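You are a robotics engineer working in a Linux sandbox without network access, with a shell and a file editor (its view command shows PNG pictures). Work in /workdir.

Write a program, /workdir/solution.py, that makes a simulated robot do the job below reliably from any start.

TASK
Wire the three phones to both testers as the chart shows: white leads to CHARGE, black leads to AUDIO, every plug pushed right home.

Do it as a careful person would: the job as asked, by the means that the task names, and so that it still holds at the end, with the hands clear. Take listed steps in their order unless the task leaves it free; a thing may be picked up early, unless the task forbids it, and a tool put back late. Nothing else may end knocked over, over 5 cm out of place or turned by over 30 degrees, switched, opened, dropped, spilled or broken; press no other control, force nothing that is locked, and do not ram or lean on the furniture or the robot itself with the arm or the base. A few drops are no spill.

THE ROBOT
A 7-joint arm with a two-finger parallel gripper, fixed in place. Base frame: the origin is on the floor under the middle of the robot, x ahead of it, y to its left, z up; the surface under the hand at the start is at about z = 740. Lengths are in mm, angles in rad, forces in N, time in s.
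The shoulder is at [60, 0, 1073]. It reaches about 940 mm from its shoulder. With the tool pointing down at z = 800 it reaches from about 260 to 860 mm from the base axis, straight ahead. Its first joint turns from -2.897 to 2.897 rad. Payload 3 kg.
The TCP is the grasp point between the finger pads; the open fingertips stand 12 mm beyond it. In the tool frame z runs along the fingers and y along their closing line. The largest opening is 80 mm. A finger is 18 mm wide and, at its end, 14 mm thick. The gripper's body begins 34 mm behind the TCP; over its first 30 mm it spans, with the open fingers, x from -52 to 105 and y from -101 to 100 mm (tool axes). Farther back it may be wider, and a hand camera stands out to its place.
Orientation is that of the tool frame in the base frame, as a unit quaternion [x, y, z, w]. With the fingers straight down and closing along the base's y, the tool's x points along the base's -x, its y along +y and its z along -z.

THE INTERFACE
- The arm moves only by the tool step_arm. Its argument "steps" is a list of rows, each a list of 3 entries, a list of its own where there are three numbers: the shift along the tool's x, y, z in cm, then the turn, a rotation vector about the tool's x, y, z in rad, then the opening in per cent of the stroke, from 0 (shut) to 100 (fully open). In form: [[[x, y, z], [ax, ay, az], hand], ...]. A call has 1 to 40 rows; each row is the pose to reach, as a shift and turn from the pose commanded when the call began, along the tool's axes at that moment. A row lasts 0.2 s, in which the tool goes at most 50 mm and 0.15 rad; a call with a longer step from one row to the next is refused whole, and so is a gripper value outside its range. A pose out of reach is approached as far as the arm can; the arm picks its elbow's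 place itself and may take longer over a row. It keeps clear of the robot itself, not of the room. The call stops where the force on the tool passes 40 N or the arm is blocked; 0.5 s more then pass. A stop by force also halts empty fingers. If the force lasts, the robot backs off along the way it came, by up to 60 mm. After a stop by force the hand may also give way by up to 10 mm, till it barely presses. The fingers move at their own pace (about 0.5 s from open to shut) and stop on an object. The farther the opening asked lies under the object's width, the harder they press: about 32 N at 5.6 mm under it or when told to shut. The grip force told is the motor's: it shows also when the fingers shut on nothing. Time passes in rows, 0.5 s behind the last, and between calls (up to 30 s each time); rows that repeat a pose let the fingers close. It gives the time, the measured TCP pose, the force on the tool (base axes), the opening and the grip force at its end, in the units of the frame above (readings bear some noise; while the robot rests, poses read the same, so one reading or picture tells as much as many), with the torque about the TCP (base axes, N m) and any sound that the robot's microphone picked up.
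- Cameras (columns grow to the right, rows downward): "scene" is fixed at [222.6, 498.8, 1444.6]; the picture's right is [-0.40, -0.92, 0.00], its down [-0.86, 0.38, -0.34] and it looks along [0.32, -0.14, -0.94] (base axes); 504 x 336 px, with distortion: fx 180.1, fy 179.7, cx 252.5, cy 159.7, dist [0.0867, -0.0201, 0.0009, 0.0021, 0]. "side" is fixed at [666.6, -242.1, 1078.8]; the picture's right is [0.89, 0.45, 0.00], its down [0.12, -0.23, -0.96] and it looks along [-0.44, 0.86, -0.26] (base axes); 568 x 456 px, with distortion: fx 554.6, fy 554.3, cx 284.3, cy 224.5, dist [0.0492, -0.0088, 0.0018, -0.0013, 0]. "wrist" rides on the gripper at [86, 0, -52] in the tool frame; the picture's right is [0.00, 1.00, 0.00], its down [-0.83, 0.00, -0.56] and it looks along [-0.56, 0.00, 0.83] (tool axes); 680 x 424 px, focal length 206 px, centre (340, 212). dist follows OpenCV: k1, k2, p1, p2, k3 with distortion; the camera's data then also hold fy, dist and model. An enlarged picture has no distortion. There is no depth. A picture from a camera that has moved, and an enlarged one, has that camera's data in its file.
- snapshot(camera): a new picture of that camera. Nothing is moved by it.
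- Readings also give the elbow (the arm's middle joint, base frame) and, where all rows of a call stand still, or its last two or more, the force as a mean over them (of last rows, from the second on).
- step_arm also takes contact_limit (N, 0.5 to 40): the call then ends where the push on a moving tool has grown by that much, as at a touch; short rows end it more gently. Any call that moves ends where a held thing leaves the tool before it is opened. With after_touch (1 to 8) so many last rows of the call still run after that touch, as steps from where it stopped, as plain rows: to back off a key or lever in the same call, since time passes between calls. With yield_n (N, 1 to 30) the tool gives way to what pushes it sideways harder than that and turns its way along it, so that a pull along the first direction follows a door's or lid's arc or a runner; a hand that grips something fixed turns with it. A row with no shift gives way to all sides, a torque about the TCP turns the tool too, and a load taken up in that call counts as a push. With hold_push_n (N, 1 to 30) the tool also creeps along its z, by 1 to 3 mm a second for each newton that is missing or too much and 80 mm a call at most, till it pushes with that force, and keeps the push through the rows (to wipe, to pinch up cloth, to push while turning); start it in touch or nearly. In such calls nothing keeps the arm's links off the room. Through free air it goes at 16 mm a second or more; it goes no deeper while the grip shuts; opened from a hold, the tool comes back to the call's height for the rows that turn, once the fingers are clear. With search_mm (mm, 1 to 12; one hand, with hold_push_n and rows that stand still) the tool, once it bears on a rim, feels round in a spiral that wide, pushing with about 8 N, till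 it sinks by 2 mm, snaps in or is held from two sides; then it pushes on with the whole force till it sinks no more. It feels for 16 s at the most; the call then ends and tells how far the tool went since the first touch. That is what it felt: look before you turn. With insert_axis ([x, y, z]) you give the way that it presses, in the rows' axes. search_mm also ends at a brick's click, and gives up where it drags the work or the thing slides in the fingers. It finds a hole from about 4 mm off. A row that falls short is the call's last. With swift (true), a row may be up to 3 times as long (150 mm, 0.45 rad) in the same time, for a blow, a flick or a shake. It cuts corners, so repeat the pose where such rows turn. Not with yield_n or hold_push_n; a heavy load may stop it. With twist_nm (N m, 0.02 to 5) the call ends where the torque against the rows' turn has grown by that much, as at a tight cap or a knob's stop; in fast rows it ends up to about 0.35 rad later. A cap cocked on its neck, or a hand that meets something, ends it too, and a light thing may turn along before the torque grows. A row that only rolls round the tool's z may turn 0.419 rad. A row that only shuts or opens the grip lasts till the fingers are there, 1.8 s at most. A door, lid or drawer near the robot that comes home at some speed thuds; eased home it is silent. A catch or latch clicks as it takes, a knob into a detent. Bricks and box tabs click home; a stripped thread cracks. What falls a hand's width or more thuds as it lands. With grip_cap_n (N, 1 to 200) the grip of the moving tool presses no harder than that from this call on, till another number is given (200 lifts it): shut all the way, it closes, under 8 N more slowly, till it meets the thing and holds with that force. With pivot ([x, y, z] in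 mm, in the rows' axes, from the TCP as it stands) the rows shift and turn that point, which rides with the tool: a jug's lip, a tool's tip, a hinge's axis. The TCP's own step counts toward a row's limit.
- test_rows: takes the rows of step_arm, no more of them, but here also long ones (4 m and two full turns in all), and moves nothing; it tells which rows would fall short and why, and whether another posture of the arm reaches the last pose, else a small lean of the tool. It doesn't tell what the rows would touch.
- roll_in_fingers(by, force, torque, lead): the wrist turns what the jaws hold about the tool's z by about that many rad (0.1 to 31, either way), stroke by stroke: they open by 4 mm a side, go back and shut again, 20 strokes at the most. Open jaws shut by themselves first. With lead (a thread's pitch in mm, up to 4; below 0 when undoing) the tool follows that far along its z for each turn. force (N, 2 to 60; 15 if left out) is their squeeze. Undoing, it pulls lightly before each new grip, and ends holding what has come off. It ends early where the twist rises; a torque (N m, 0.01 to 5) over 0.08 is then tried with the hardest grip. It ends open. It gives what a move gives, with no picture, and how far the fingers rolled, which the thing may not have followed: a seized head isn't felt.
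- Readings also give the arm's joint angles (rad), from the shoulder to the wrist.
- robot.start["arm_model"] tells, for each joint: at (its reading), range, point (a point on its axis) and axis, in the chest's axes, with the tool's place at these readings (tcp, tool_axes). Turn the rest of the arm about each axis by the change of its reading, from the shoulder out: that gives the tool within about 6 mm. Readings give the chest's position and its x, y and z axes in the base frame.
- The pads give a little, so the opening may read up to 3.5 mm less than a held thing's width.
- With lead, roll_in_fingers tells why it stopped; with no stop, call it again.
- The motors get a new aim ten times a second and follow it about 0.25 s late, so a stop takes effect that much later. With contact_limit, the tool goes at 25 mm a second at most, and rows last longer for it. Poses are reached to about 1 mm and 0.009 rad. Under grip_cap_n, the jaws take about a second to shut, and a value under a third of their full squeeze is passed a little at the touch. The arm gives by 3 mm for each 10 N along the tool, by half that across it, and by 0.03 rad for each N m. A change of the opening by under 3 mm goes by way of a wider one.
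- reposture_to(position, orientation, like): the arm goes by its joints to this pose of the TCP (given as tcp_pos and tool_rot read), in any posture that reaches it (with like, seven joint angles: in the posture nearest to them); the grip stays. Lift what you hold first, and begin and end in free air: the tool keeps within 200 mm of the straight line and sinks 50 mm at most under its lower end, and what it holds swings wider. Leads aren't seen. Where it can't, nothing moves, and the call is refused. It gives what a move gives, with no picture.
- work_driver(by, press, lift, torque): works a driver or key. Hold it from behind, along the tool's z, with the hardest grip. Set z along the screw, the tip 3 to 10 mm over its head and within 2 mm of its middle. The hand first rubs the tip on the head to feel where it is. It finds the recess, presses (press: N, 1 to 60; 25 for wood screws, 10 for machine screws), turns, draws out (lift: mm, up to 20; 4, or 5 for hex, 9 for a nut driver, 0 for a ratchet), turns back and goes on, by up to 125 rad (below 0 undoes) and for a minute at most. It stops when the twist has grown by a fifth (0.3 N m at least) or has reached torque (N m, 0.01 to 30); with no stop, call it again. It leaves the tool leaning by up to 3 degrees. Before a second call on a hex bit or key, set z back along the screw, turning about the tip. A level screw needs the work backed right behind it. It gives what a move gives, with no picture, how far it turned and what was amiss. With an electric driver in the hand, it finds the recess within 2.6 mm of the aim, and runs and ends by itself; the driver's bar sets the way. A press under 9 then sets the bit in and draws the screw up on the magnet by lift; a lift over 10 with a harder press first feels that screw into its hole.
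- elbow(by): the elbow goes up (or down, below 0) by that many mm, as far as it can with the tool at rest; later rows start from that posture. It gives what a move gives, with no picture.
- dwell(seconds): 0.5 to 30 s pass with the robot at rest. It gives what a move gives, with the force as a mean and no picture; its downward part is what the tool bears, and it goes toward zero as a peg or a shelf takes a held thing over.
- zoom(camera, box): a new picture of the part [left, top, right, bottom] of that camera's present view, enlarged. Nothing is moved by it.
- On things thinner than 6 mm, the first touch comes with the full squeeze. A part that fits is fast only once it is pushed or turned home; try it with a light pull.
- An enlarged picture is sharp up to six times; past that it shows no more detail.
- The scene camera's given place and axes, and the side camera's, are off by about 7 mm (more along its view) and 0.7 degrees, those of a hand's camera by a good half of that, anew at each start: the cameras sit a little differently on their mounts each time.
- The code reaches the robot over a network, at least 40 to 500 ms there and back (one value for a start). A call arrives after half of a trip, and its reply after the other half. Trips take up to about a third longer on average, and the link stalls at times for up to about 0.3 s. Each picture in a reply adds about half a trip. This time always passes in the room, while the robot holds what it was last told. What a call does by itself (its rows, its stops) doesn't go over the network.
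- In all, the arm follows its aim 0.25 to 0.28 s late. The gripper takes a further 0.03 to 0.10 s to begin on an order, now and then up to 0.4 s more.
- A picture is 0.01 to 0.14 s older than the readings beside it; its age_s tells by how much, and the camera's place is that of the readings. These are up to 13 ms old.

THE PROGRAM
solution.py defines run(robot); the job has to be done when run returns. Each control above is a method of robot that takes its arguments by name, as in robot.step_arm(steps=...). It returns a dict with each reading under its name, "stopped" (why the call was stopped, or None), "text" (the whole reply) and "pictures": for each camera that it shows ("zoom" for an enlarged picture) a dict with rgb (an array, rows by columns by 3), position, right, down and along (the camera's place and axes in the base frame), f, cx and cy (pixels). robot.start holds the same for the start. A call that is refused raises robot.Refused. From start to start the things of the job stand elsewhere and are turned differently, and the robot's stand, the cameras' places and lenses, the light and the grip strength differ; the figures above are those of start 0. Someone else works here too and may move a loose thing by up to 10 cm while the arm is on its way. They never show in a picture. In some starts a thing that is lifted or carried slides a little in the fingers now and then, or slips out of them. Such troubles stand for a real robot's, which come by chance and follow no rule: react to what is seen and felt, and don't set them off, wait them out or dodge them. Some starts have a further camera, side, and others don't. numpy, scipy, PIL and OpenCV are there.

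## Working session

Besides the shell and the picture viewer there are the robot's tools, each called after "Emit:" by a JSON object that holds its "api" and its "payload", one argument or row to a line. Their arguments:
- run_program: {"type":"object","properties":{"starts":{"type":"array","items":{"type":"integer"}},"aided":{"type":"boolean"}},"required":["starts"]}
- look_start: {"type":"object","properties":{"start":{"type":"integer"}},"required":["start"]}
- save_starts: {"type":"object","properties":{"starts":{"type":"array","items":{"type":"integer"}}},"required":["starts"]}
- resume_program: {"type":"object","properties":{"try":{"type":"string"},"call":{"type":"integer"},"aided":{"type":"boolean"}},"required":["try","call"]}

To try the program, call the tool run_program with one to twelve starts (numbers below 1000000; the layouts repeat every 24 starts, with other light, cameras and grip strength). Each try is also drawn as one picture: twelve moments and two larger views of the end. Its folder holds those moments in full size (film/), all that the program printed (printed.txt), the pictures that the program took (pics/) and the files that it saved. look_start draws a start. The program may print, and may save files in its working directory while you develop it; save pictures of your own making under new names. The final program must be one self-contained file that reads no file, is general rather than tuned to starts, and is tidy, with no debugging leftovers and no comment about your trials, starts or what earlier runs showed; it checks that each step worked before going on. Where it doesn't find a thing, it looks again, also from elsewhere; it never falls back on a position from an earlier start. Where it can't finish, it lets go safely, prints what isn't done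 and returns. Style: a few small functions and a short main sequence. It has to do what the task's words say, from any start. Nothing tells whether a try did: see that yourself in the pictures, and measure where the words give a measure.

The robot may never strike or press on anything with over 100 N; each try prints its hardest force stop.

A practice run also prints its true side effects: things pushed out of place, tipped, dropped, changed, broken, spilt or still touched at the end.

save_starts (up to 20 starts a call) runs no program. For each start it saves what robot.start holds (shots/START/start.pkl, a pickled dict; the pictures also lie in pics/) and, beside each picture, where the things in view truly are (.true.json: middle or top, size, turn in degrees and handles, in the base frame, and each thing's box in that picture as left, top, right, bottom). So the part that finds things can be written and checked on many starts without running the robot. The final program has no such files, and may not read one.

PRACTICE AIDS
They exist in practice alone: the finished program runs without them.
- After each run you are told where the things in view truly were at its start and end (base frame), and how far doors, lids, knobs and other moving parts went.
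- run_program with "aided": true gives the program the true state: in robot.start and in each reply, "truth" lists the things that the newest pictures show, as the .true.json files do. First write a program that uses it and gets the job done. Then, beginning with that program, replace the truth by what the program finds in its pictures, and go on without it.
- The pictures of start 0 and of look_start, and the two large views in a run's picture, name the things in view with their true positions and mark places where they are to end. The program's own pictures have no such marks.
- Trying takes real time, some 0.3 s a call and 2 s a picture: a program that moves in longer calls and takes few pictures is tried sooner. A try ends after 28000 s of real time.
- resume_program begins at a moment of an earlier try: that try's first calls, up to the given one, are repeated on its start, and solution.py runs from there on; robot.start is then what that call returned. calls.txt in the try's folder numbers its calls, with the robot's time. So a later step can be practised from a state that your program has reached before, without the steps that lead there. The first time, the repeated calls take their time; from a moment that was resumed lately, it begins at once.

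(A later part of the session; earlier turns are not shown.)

Emit:
{"api": "run_program", "payload": {
  "starts": [20,2,13,5],
  "aided": true
}}

```text
start 20: the program crashed; ended at 3 s after 1 calls; force stops 0; side effects: none; picture: runs/014_start20/film.png
truly, at the start (base frame, mm): white usb lead middle [106.0, 570.0, 743.0]; wide white plug middle [135.0, 695.0, 744.0], turned -19.0 degrees; slim white plug middle [173.0, 676.0, 743.0], turned -24.0 degrees; white usb lead middle [156.0, 511.0, 743.0]; wide white plug middle [235.0, 599.0, 744.0], turned -55.0 degrees; slim white plug middle [273.0, 577.0, 743.0], turned -50.0 degrees; white usb lead middle [201.0, 440.0, 742.0]; wide white plug middle [284.0, 536.0, 744.0], turned -51.0 degrees; slim white plug middle [311.0, 504.0, 743.0], turned -51.0 degrees; black audio lead middle [280.0, 398.0, 742.0]; black plug middle [364.0, 498.0, 744.0], turned -49.0 degrees; black plug middle [391.0, 466.0, 744.0], turned -49.0 degrees; black audio lead middle [345.0, 351.0, 742.0]; black plug middle [423.0, 456.0, 744.0], turned -46.0 degrees; black plug middle [452.0, 426.0, 744.0], turned -46.0 degrees; black audio lead middle [355.0, 255.0, 742.0]
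truly, at the end (base frame, mm): white usb lead middle [106.0, 570.0, 743.0]; wide white plug middle [135.0, 695.0, 744.0], turned -19.0 degrees; slim white plug middle [173.0, 676.0, 743.0], turned -24.0 degrees; white usb lead middle [156.0, 511.0, 743.0]; wide white plug middle [235.0, 599.0, 744.0], turned -55.0 degrees; slim white plug middle [273.0, 577.0, 743.0], turned -50.0 degrees; white usb lead middle [201.0, 440.0, 742.0]; wide white plug middle [284.0, 536.0, 744.0], turned -51.0 degrees; slim white plug middle [311.0, 504.0, 743.0], turned -51.0 degrees; black audio lead middle [280.0, 398.0, 742.0]; black plug middle [364.0, 498.0, 744.0], turned -49.0 degrees; black plug middle [391.0, 466.0, 744.0], turned -49.0 degrees; black audio lead middle [345.0, 351.0, 742.0]; black plug middle [423.0, 456.0, 744.0], turned -46.0 degrees; black plug middle [452.0, 426.0, 744.0], turned -46.0 degrees; black audio lead middle [355.0, 255.0, 742.0]
ile "solution.py", line 1017, in _log
    print(*a,file=_logf,flush=True)
    ~~~~~^^^^^^^^^^^^^^^^^^^^^^^^^^
  File "solution.py", line 1091, in print
    def print(*a,**k): _print(*(([f'step {_step[0]}:'] if str(a[0]).startswith('Try') else [])+list(a)),**k); _log('PRINT',*a)
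                                                                                                              ~~~~^^^^^^^^^^^^
  File "solution.py", line 1017, in _log
    print(*a,file=_logf,flush=True)
    ~~~~~^^^^^^^^^^^^^^^^^^^^^^^^^^
  File "solution.py", line 1091, in print
    def print(*a,**k): _print(*(([f'step {_step[0]}:'] if str(a[0]).startswith('Try') else [])+list(a)),**k); _log('PRINT',*a)
                                                                                                              ~~~~^^^^^^^^^^^^
  File "solution.py", line 1017, in _log
    print(*a,file=_logf,flush=True)
    ~~~~~^^^^^^^^^^^^^^^^^^^^^^^^^^
  File "solution.py", line 1091, in print
    def print(*a,**k): _print(*(([f'step {_step[0]}:'] if str(a[0]).startswith('Try') else [])+list(a)),**k); _log('PRINT',*a)
                                                                                                              ~~~~^^^^^^^^^^^^
  File "solution.py", line 1017, in _log
    print(*a,file=_logf,flush=True)
    ~~~~~^^^^^^^^^^^^^^^^^^^^^^^^^^
  File "solution.py", line 1091, in print
    def print(*a,**k): _print(*(([f'step {_step[0]}:'] if str(a[0]).startswith('Try') else [])+list(a)),**k); _log('PRINT',*a)
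                                                                                                              ~~~~^^^^^^^^^^^^
  File "solution.py", line 1017, in _log
    print(*a,file=_logf,flush=True)
    ~~~~~^^^^^^^^^^^^^^^^^^^^^^^^^^
  File "solution.py", line 1091, in print
    def print(*a,**k): _print(*(([f'step {_step[0]}:'] if str(a[0]).startswith('Try') else [])+list(a)),**k); _log('PRINT',*a)
                                                                                                              ~~~~^^^^^^^^^^^^
  File "solution.py", line 1017, in _log
    print(*a,file=_logf,flush=True)
    ~~~~~^^^^^^^^^^^^^^^^^^^^^^^^^^
  File "solution.py", line 1091, in print
    def print(*a,**k): _print(*(([f'step {_step[0]}:'] if str(a[0]).startswith('Try') else [])+list(a)),**k); _log('PRINT',*a)
                                                                                                              ~~~~^^^^^^^^^^^^
RecursionError: maximum recursion depth exceeded

start 2: the program crashed; ended at 2 s after 1 calls; force stops 0; side effects: none; picture: runs/014_start2/film.png
truly, at the start (base frame, mm): white usb lead middle [522.0, 383.0, 742.0]; wide white plug middle [649.0, 388.0, 744.0], turned -97.0 degrees; slim white plug middle [644.0, 346.0, 743.0], turned -97.0 degrees; white usb lead middle [437.0, 243.0, 742.0]; wide white plug middle [562.0, 265.0, 744.0], turned -89.0 degrees; slim white plug middle [562.0, 223.0, 743.0], turned -89.0 degrees; white usb lead middle [487.0, 138.0, 742.0]; wide white plug middle [612.0, 162.0, 744.0], turned -89.0 degrees; slim white plug middle [613.0, 120.0, 743.0], turned -89.0 degrees; black audio lead middle [481.0, 63.0, 742.0]; black plug middle [611.0, 72.0, 744.0], turned -95.0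 degrees; black plug middle [607.0, 30.0, 744.0], turned -95.0 degrees; black audio lead middle [453.0, -16.0, 742.0]; black plug middle [583.0, -20.0, 744.0], turned -101.0 degrees; black plug middle [574.0, -61.0, 744.0], turned -101.0 degrees; black audio lead middle [536.0, -220.0, 742.0]
truly, at the end (base frame, mm): white usb lead middle [522.0, 383.0, 742.0]; wide white plug middle [649.0, 388.0, 744.0], turned -97.0 degrees; slim white plug middle [644.0, 346.0, 743.0], turned -97.0 degrees; white usb lead middle [437.0, 243.0, 742.0]; wide white plug middle [562.0, 265.0, 744.0], turned -89.0 degrees; slim white plug middle [562.0, 223.0, 743.0], turned -89.0 degrees; white usb lead middle [487.0, 138.0, 742.0]; wide white plug middle [612.0, 162.0, 744.0], turned -89.0 degrees; slim white plug middle [613.0, 120.0, 743.0], turned -89.0 degrees; black audio lead middle [481.0, 63.0, 742.0]; black plug middle [611.0, 72.0, 744.0], turned -95.0 degrees; black plug middle [607.0, 30.0, 744.0], turned -95.0 degrees; black audio lead middle [453.0, -16.0, 742.0]; black plug middle [583.0, -20.0, 744.0], turned -101.0 degrees; black plug middle [574.0, -61.0, 744.0], turned -101.0 degrees; black audio lead middle [536.0, -220.0, 742.0]
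ile "solution.py", line 1017, in _log
    print(*a,file=_logf,flush=True)
    ~~~~~^^^^^^^^^^^^^^^^^^^^^^^^^^
  File "solution.py", line 1091, in print
    def print(*a,**k): _print(*(([f'step {_step[0]}:'] if str(a[0]).startswith('Try') else [])+list(a)),**k); _log('PRINT',*a)
                                                                                                              ~~~~^^^^^^^^^^^^
  File "solution.py", line 1017, in _log
    print(*a,file=_logf,flush=True)
    ~~~~~^^^^^^^^^^^^^^^^^^^^^^^^^^
  File "solution.py", line 1091, in print
    def print(*a,**k): _print(*(([f'step {_step[0]}:'] if str(a[0]).startswith('Try') else [])+list(a)),**k); _log('PRINT',*a)
                                                                                                              ~~~~^^^^^^^^^^^^
  File "solution.py", line 1017, in _log
    print(*a,file=_logf,flush=True)
    ~~~~~^^^^^^^^^^^^^^^^^^^^^^^^^^
  File "solution.py", line 1091, in print
    def print(*a,**k): _print(*(([f'step {_step[0]}:'] if str(a[0]).startswith('Try') else [])+list(a)),**k); _log('PRINT',*a)
                                                                                                              ~~~~^^^^^^^^^^^^
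  File "solution.py", line 1017, in _log
    print(*a,file=_logf,flush=True)
    ~~~~~^^^^^^^^^^^^^^^^^^^^^^^^^^
  File "solution.py", line 1091, in print
    def print(*a,**k): _print(*(([f'step {_step[0]}:'] if str(a[0]).startswith('Try') else [])+list(a)),**k); _log('PRINT',*a)
                                                                                                              ~~~~^^^^^^^^^^^^
  File "solution.py", line 1017, in _log
    print(*a,file=_logf,flush=True)
    ~~~~~^^^^^^^^^^^^^^^^^^^^^^^^^^
  File "solution.py", line 1091, in print
    def print(*a,**k): _print(*(([f'step {_step[0]}:'] if str(a[0]).startswith('Try') else [])+list(a)),**k); _log('PRINT',*a)
                                                                                                              ~~~~^^^^^^^^^^^^
  File "solution.py", line 1017, in _log
    print(*a,file=_logf,flush=True)
    ~~~~~^^^^^^^^^^^^^^^^^^^^^^^^^^
  File "solution.py", line 1091, in print
    def print(*a,**k): _print(*(([f'step {_step[0]}:'] if str(a[0]).startswith('Try') else [])+list(a)),**k); _log('PRINT',*a)
                                                                                                              ~~~~^^^^^^^^^^^^
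RecursionError: maximum recursion depth exceeded

start 13: the program crashed; ended at 3 s after 1 calls; force stops 0; side effects: none; picture: runs/014_start13/film.png
truly, at the start (base frame, mm): white usb lead middle [130.0, 531.0, 742.0]; wide white plug middle [192.0, 642.0, 744.0], turned -39.0 degrees; slim white plug middle [225.0, 616.0, 743.0], turned -39.0 degrees; white usb lead middle [185.0, 463.0, 742.0]; wide white plug middle [263.0, 563.0, 744.0], turned -48.0 degrees; slim white plug middle [292.0, 532.0, 743.0], turned -47.0 degrees; white usb lead middle [253.0, 432.0, 744.0]; wide white plug middle [356.0, 505.0, 744.0], turned -66.0 degrees; slim white plug middle [376.0, 469.0, 743.0], turned -62.0 degrees; black audio lead middle [294.0, 408.0, 742.0]; black plug middle [418.0, 448.0, 744.0], turned -80.0 degrees; black plug middle [423.0, 407.0, 744.0], turned -79.0 degrees; black audio lead middle [371.0, 269.0, 742.0]; black plug middle [454.0, 369.0, 744.0], turned -49.0 degrees; black plug middle [482.0, 337.0, 744.0], turned -49.0 degrees; black audio lead middle [488.0, 168.0, 742.0]
truly, at the end (base frame, mm): white usb lead middle [130.0, 531.0, 742.0]; wide white plug middle [192.0, 642.0, 744.0], turned -39.0 degrees; slim white plug middle [225.0, 616.0, 743.0], turned -39.0 degrees; white usb lead middle [185.0, 463.0, 742.0]; wide white plug middle [263.0, 563.0, 744.0], turned -48.0 degrees; slim white plug middle [292.0, 532.0, 743.0], turned -47.0 degrees; white usb lead middle [253.0, 432.0, 744.0]; wide white plug middle [356.0, 505.0, 744.0], turned -66.0 degrees; slim white plug middle [376.0, 469.0, 743.0], turned -62.0 degrees; black audio lead middle [294.0, 408.0, 742.0]; black plug middle [418.0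, 448.0, 744.0], turned -80.0 degrees; black plug middle [423.0, 407.0, 744.0], turned -79.0 degrees; black audio lead middle [371.0, 269.0, 742.0]; black plug middle [454.0, 369.0, 744.0], turned -49.0 degrees; black plug middle [482.0, 337.0, 744.0], turned -49.0 degrees; black audio lead middle [488.0, 168.0, 742.0]
ile "solution.py", line 1017, in _log
    print(*a,file=_logf,flush=True)
    ~~~~~^^^^^^^^^^^^^^^^^^^^^^^^^^
  File "solution.py", line 1091, in print
    def print(*a,**k): _print(*(([f'step {_step[0]}:'] if str(a[0]).startswith('Try') else [])+list(a)),**k); _log('PRINT',*a)
                                                                                                              ~~~~^^^^^^^^^^^^
  File "solution.py", line 1017, in _log
    print(*a,file=_logf,flush=True)
    ~~~~~^^^^^^^^^^^^^^^^^^^^^^^^^^
  File "solution.py", line 1091, in print
    def print(*a,**k): _print(*(([f'step {_step[0]}:'] if str(a[0]).startswith('Try') else [])+list(a)),**k); _log('PRINT',*a)
                                                                                                              ~~~~^^^^^^^^^^^^
  File "solution.py", line 1017, in _log
    print(*a,file=_logf,flush=True)
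    ~~~~~^^^^^^^^^^^^^^^^^^^^^^^^^^
  File "solution.py", line 1091, in print
    def print(*a,**k): _print(*(([f'step {_step[0]}:'] if str(a[0]).startswith('Try') else [])+list(a)),**k); _log('PRINT',*a)
                                                                                                              ~~~~^^^^^^^^^^^^
  File "solution.py", line 1017, in _log
    print(*a,file=_logf,flush=True)
    ~~~~~^^^^^^^^^^^^^^^^^^^^^^^^^^
  File "solution.py", line 1091, in print
    def print(*a,**k): _print(*(([f'step {_step[0]}:'] if str(a[0]).startswith('Try') else [])+list(a)),**k); _log('PRINT',*a)
                                                                                                              ~~~~^^^^^^^^^^^^
  File "solution.py", line 1017, in _log
    print(*a,file=_logf,flush=True)
    ~~~~~^^^^^^^^^^^^^^^^^^^^^^^^^^
  File "solution.py", line 1091, in print
    def print(*a,**k): _print(*(([f'step {_step[0]}:'] if str(a[0]).startswith('Try') else [])+list(a)),**k); _log('PRINT',*a)
                                                                                                              ~~~~^^^^^^^^^^^^
  File "solution.py", line 1017, in _log
    print(*a,file=_logf,flush=True)
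    ~~~~~^^^^^^^^^^^^^^^^^^^^^^^^^^
  File "solution.py", line 1091, in print
    def print(*a,**k): _print(*(([f'step {_step[0]}:'] if str(a[0]).startswith('Try') else [])+list(a)),**k); _log('PRINT',*a)
                                                                                                              ~~~~^^^^^^^^^^^^
RecursionError: maximum recursion depth exceeded

start 5: the program crashed; ended at 2 s after 1 calls; force stops 0; side effects: none; picture: runs/014_start5/film.png
truly, at the start (base frame, mm): white usb lead middle [84.0, 691.0, 742.0]; wide white plug middle [166.0, 787.0, 744.0], turned -50.0 degrees; slim white plug middle [193.0, 755.0, 743.0], turned -50.0 degrees; white usb lead middle [132.0, 601.0, 742.0]; wide white plug middle [238.0, 671.0, 744.0], turned -66.0 degrees; slim white plug middle [255.0, 633.0, 743.0], turned -66.0 degrees; white usb lead middle [212.0, 503.0, 742.0]; wide white plug middle [306.0, 588.0, 744.0], turned -58.0 degrees; slim white plug middle [329.0, 553.0, 743.0], turned -58.0 degrees; black audio lead middle [278.0, 459.0, 742.0]; black plug middle [372.0, 549.0, 744.0], turned -56.0 degrees; black plug middle [396.0, 515.0, 744.0], turned -56.0 degrees; black audio lead middle [339.0, 404.0, 742.0]; black plug middle [441.0, 485.0, 744.0], turned -61.0 degrees; black plug middle [461.0, 448.0, 744.0], turned -61.0 degrees; black audio lead middle [557.0, 389.0, 742.0]
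truly, at the end (base frame, mm): white usb lead middle [84.0, 691.0, 742.0]; wide white plug middle [166.0, 787.0, 744.0], turned -50.0 degrees; slim white plug middle [193.0, 755.0, 743.0], turned -50.0 degrees; white usb lead middle [132.0, 601.0, 742.0]; wide white plug middle [238.0, 671.0, 744.0], turned -66.0 degrees; slim white plug middle [255.0, 633.0, 743.0], turned -66.0 degrees; white usb lead middle [212.0, 503.0, 742.0]; wide white plug middle [306.0, 588.0, 744.0], turned -58.0 degrees; slim white plug middle [329.0, 553.0, 743.0], turned -58.0 degrees; black audio lead middle [278.0, 459.0, 742.0]; black plug middle [372.0, 549.0, 744.0], turned -56.0 degrees; black plug middle [396.0, 515.0, 744.0], turned -56.0 degrees; black audio lead middle [339.0, 404.0, 742.0]; black plug middle [441.0, 485.0, 744.0], turned -61.0 degrees; black plug middle [461.0, 448.0, 744.0], turned -61.0 degrees; black audio lead middle [557.0, 389.0, 742.0]
ile "solution.py", line 1017, in _log
    print(*a,file=_logf,flush=True)
    ~~~~~^^^^^^^^^^^^^^^^^^^^^^^^^^
  File "solution.py", line 1091, in print
    def print(*a,**k): _print(*(([f'step {_step[0]}:'] if str(a[0]).startswith('Try') else [])+list(a)),**k); _log('PRINT',*a)
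                                                                                                              ~~~~^^^^^^^^^^^^
  File "solution.py", line 1017, in _log
    print(*a,file=_logf,flush=True)
    ~~~~~^^^^^^^^^^^^^^^^^^^^^^^^^^
  File "solution.py", line 1091, in print
    def print(*a,**k): _print(*(([f'step {_step[0]}:'] if str(a[0]).startswith('Try') else [])+list(a)),**k); _log('PRINT',*a)
                                                                                                              ~~~~^^^^^^^^^^^^
  File "solution.py", line 1017, in _log
    print(*a,file=_logf,flush=True)
    ~~~~~^^^^^^^^^^^^^^^^^^^^^^^^^^
  File "solution.py", line 1091, in print
    def print(*a,**k): _print(*(([f'step {_step[0]}:'] if str(a[0]).startswith('Try') else [])+list(a)),**k); _log('PRINT',*a)
                                                                                                              ~~~~^^^^^^^^^^^^
  File "solution.py", line 1017, in _log
    print(*a,file=_logf,flush=True)
    ~~~~~^^^^^^^^^^^^^^^^^^^^^^^^^^
  File "solution.py", line 1091, in print
    def print(*a,**k): _print(*(([f'step {_step[0]}:'] if str(a[0]).startswith('Try') else [])+list(a)),**k); _log('PRINT',*a)
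                                                                                                              ~~~~^^^^^^^^^^^^
  File "solution.py", line 1017, in _log
    print(*a,file=_logf,flush=True)
    ~~~~~^^^^^^^^^^^^^^^^^^^^^^^^^^
  File "solution.py", line 1091, in print
    def print(*a,**k): _print(*(([f'step {_step[0]}:'] if str(a[0]).startswith('Try') else [])+list(a)),**k); _log('PRINT',*a)
                                                                                                              ~~~~^^^^^^^^^^^^
  File "solution.py", line 1017, in _log
    print(*a,file=_logf,flush=True)
    ~~~~~^^^^^^^^^^^^^^^^^^^^^^^^^^
  File "solution.py", line 1091, in print
    def print(*a,**k): _print(*(([f'step {_step[0]}:'] if str(a[0]).startswith('Try') else [])+list(a)),**k); _log('PRINT',*a)
                                                                                                              ~~~~^^^^^^^^^^^^
RecursionError: maximum recursion depth exceeded
```

```bash
cd /workdir && cat build.sh && wc -l src/*.py && cat src/00_head.py src/10_hand.py
```

```text
#!/bin/bash
# usage: build.sh [dev part ...]
cd /workdir
extra=""; for p in "$@"; do extra="$extra src/$p.py"; done
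cat src/[0-9]*.py $extra > solution.py && python -c "import solution"
   93 src/00_head.py
  158 src/10_hand.py
  190 src/20_rig.py
  191 src/30_leads.py
  148 src/40_plan.py
  171 src/50_work.py
   47 src/60_main.py
   40 src/dev_common.py
   15 src/dev_gather.py
   53 src/dev_log.py
 1106 total
"""Wire three phones to the CHARGE and AUDIO testers as the chart shows.

All work is done in the rig's frame: the origin lies on the bench under the middle of the row of
sockets, x runs into the sockets, y to the left and z up. Lengths are in mm, angles in rad.
"""
import functools
import itertools
from collections import namedtuple
from dataclasses import dataclass

import cv2
import numpy as np
from scipy import ndimage
from scipy.optimize import least_squares
from scipy.spatial.transform import Rotation

X, Y, Z = np.eye(3)
BENCH_HEIGHT, BENCH_FRONT = 740.0, -305.0

# The rig's build.
SOCKET_HEIGHT = 35.0
TESTER_Y, TESTER_PITCH, PHONE_PITCH = 198.0, 32.0, 86.0
CHARGE = [("wide", TESTER_Y + k * TESTER_PITCH) for k in (1, 0, -1)]
AUDIO = [("jack", -TESTER_Y + k * TESTER_PITCH) for k in (1, 0, -1)]
PHONE_USB = [("slim", k * PHONE_PITCH + 3) for k in (1, 0, -1)]
PHONE_JACK = [("jack", k * PHONE_PITCH - 24) for k in (1, 0, -1)]
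SOCKETS = CHARGE + PHONE_USB + PHONE_JACK + AUDIO
SOCKET_RIM = {"wide": (15.0, 7.0), "slim": (11.0, 5.0), "jack": (6.0, 6.0)}
CHART_FOOT, CHART_LEAN, CHART_COLUMN = 154.0, 0.38, 130.5
RIG_BOXES = np.array([[(0, 145, 0), (116, 251, 70)], [(0, -251, 0), (116, -145, 70)],
                      [(-4, -145, 0), (160, 145, 30)], [(0, -145, 0), (160, 145, 45)],
                      [(33, -145, 0), (46, 145, 54)], [(150, -185, 0), (260, 185, 270)]], float)

# The leads' build: a plug's body (length, width, height), its metal tip's length and its colour.
Build = namedtuple("Build", "length width height tip colour")
BUILDS = {"wide": Build(24, 16, 8, 9, "white"), "slim": Build(21, 12, 6, 7, "white"),
          "jack": Build(22, 8, 8, 14, "black")}
BOOT, CABLE_LENGTH, CABLE_WIDTH, TRACE_STEP = 8.0, 430.0, 3.3, 5.0

# The hand's outline in the tool frame, and the room it keeps out of besides the rig.
HAND_BOXES = [((-22, -102, -64), (22, 102, -34)), ((-53, -17, -70), (-20, 17, -38)),
              ((66, -18, -70), (106, 18, -32)), ((-9, -30, -34), (9, 30, 12))]
OFF_LIMITS = np.array([[(50, 430, 0), (400, 900, 400)], [(50, -900, 0), (400, -430, 400)]], float)
FINGERTIP, FINGER_THICKNESS = 12.5, 14.0
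GRIP_BACK, GRIP_PLAY = 14.0, 3.5

# The hand camera in the tool frame, near enough to aim a zoom.
CAMERA_PLACE = np.array([86.0, 0, -52])
CAMERA_AXES = np.array([[0, 1, 0], [-0.827, 0, -0.563], [-0.563, 0, 0.827]]).T
PICTURE, FOCAL = np.array([680, 424]), 206.0


class Trouble(Exception):
    """A step did not work."""


def unit(v):
    return v / max(np.linalg.norm(v), 1e-9)


def ramp(v, low, high):
    return np.clip((v - low) / (high - low), 0, 1)


def wrap(angle):
    return (angle + np.pi) % (2 * np.pi) - np.pi


def turn(axis, angle):
    return Rotation.from_rotvec(np.multiply(axis, angle)).as_matrix()


def tool_axes(heading=0.0, lean=0.0):
    """Fingers down, the camera behind them facing `heading`; `lean` tips the fingers forward."""
    return turn(Z, heading) @ turn(Y, np.pi - lean)


def grid(xs, ys, zs):
    return np.stack(np.meshgrid(xs, ys, zs), -1).reshape(-1, 3).astype(float)


def towards(heading):
    return np.stack([np.cos(heading), np.sin(heading)], -1)


def lifted(point, z):
    return np.array([point[0], point[1], z], float)


def mouth(socket):
    return np.array([0, socket[1], SOCKET_HEIGHT])


# ---------------------------------------------------------------- arm and camera

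class View:
    """A picture of the hand camera, placed in the hand's working frame."""

    def __init__(self, picture, hand):
        self.picture, self.rgb = picture, picture["rgb"]
        self.f, self.centre = picture["f"], np.array([picture["cx"], picture["cy"]])
        self.place(hand.mount, hand.origin, hand.axes)

    def place(self, mount, origin, axes):
        told = np.array([self.picture[k] for k in ("right", "down", "along")]).T
        self.eye = (self.picture["position"] + told @ mount[:3] - origin) @ axes
        self.axes = axes.T @ told @ Rotation.from_rotvec(mount[3:]).as_matrix()
        return self

    def project(self, points):
        seen = (np.asarray(points) - self.eye) @ self.axes
        return self.centre + self.f * seen[..., :2] / np.maximum(seen[..., 2:], 1e-3)

    def shows(self, points, margin=0):
        pixels = self.project(points)
        return ((pixels >= margin) & (pixels <= PICTURE - 1 - margin)).all(-1)

    def sample(self, points, image=None, border=cv2.BORDER_REPLICATE):
        """The picture's (or image's) values at a 2-D array of points."""
        pixels = np.clip(self.project(points), -9, 9999).astype(np.float32)
        image = self.rgb if image is None else image
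        return cv2.remap(image, pixels, None, cv2.INTER_LINEAR, borderMode=border)


def sheet(origin, across, down, us, vs):
    """Points on a plane, as rows by columns by 3."""
    return origin + np.asarray(us)[None, :, None] * across + np.asarray(vs)[:, None, None] * down


class Hand:
    """Moves the tool to poses in a working frame and takes pictures there."""

    def __init__(self, robot):
        self.robot, self.reading = robot, robot.start
        self.origin, self.axes, self.mount = np.zeros(3), np.eye(3), np.zeros(6)
        self.shoulder = np.add(robot.start["chest position"], robot.start["arm_model"]["point"][0])
        self.opening = self.gap
        self.aim = self.pos, self.rot

    def set_frame(self, origin, yaw):
        pos, rot = self.origin + self.axes @ self.aim[0], self.axes @ self.aim[1]
        shoulder = self.origin + self.axes @ self.shoulder
        self.origin, self.axes = np.array(origin, float), turn(Z, yaw)
        self.aim = (pos - self.origin) @ self.axes, self.axes.T @ rot
        self.shoulder = (shoulder - self.origin) @ self.axes

    @property
    def pos(self):
        return (self.reading["tcp_pos"] - self.origin) @ self.axes

    @property
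    def rot(self):
        return self.axes.T @ Rotation.from_quat(self.reading["tool_rot"]).as_matrix()

    @property
    def force(self):
        return np.array(self.reading.get("mean force", self.reading["force"])) @ self.axes

    @property
    def gap(self):
        return self.reading["finger_gap"]

    def reaches(self, pos, rot):
        """Whether the pose leaves the elbow a useful bend."""
        to_wrist = pos - 207 * rot[:, 2] - self.shoulder
        along = to_wrist @ rot[:, 2]
        return np.hypot(np.linalg.norm(to_wrist - along * rot[:, 2]) - 88, along) < 692

    def can(self, pos, rot):
        """Whether the pose is in reach and clear of the rig."""
        outline = np.vstack([grid(*(np.linspace(a, b, 2 + int((b - a) / 25)) for a, b in zip(*box))) for box in HAND_BOXES])
        points, boxes = (pos + outline @ rot.T)[:, None], np.vstack([RIG_BOXES, OFF_LIMITS])
        return self.reaches(pos, rot) and not ((points > boxes[:, 0] - 5) & (points < boxes[:, 1] + 5)).all(-1).any()

    def go(self, *poses, opening=None, step=40.0, rest=0, **options):
        """Go through poses (a position, or a position and axes). False if the arm was stopped."""
        self.opening = self.opening if opening is None else opening
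        path = [self.aim]
        for pose in poses or [self.aim]:
            pos, rot = pose if isinstance(pose, tuple) else (pose, path[-1][1])
            start, start_rot = path[-1]
            shift, spin = pos - start, Rotation.from_matrix(start_rot.T @ rot).as_rotvec()
            n = int(np.ceil(max(np.linalg.norm(shift) / step, np.linalg.norm(spin) / 0.13, 1)))
            path += [(start + shift * k / n, start_rot @ turn(spin, k / n)) for k in range(1, n + 1)]
        path = path[1:] + path[-1:] * rest
        return all(self.run_rows(path[i:i + 20], options) for i in range(0, len(path), 20))

    def run_rows(self, path, options):
        start, start_rot = self.aim
        rows = [[((pos - start) @ start_rot / 10).tolist(),
                 Rotation.from_matrix(start_rot.T @ rot).as_rotvec().tolist(),
                 float(np.clip(self.opening / 0.8, 0, 100))] for pos, rot in path]
        self.reading = self.robot.step_arm(steps=rows, **options)
        self.aim = path[-1]
        if self.reading["stopped"] or np.linalg.norm(self.aim[0] - self.pos) > 10:
            way = unit(path[-1][0] - start)
            on_line = start + way * ((self.pos - start) @ way)
            straight = np.linalg.norm(on_line - self.pos) < 3 and np.allclose(start_rot, path[-1][1], atol=0.01)
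            self.aim = (on_line, start_rot) if straight else (self.pos, self.rot)
            return False
        return True

    def move(self, *poses, **options):
        """Like go, through free air, where a stop is a fault."""
        if not self.go(*poses, **options):
            raise Trouble(f"the arm fell short ({self.reading['stopped']})")

    def settle(self, pos, rot, within=0.5):
        """Take out what is left of the arm's error at a pose."""
        for _ in range(4):
            if np.linalg.norm(pos - self.pos) < within and np.allclose(rot, self.rot, atol=0.012):
                break
            self.aim = self.pos, self.rot
            self.move((pos, rot), rest=2)

    def rise(self, height):
        if self.aim[0][2] < height:
            self.go(lifted(self.aim[0], height))

    def travel(self, pos, rot, opening):
        """Go to a pose high in the air, by the joints if the straight way fails or twists the arm."""
        self.rise(100)
        arrived = self.go((pos, rot), opening=opening, rest=2)
        joints = self.reading["joint angles"]
        if arrived and max(abs(joints[2]), abs(joints[4])) < 1.3:
            return
        self.rise(200)
        place, axes = self.origin + self.axes @ pos, self.axes @ rot
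        bearing = np.arctan2(place[1], place[0])
        like = [bearing, 0.2, 0, 2.2, 0, 0.8, wrap(bearing - np.arctan2(-axes[0, 1], axes[1, 1]))]
        try:
            self.reading = self.robot.reposture_to(position=place.tolist(), like=[float(a) for a in like],
                                                   orientation=Rotation.from_matrix(axes).as_quat().tolist())
        except self.robot.Refused:
            pass
        self.aim = self.pos, self.rot
        self.move((pos, rot), rest=2)

    def look(self, target=None, zoom=1.0, box=None):
        """A picture, enlarged round a point or to a box."""
        if target is not None:
            seen = ((target - self.pos) @ self.rot - CAMERA_PLACE) @ CAMERA_AXES
            half = PICTURE / 2 / zoom
            middle = np.clip(PICTURE / 2 + FOCAL * seen[:2] / seen[2], half, PICTURE - half)
            box = [*(middle - half), *(middle + half)]
        if box is None:
            return View(self.robot.snapshot(camera="wrist")["pictures"]["wrist"], self)
        reply = self.robot.zoom(camera="wrist", box=[int(round(v)) for v in box])
        return View(reply["pictures"]["zoom"], self)
```

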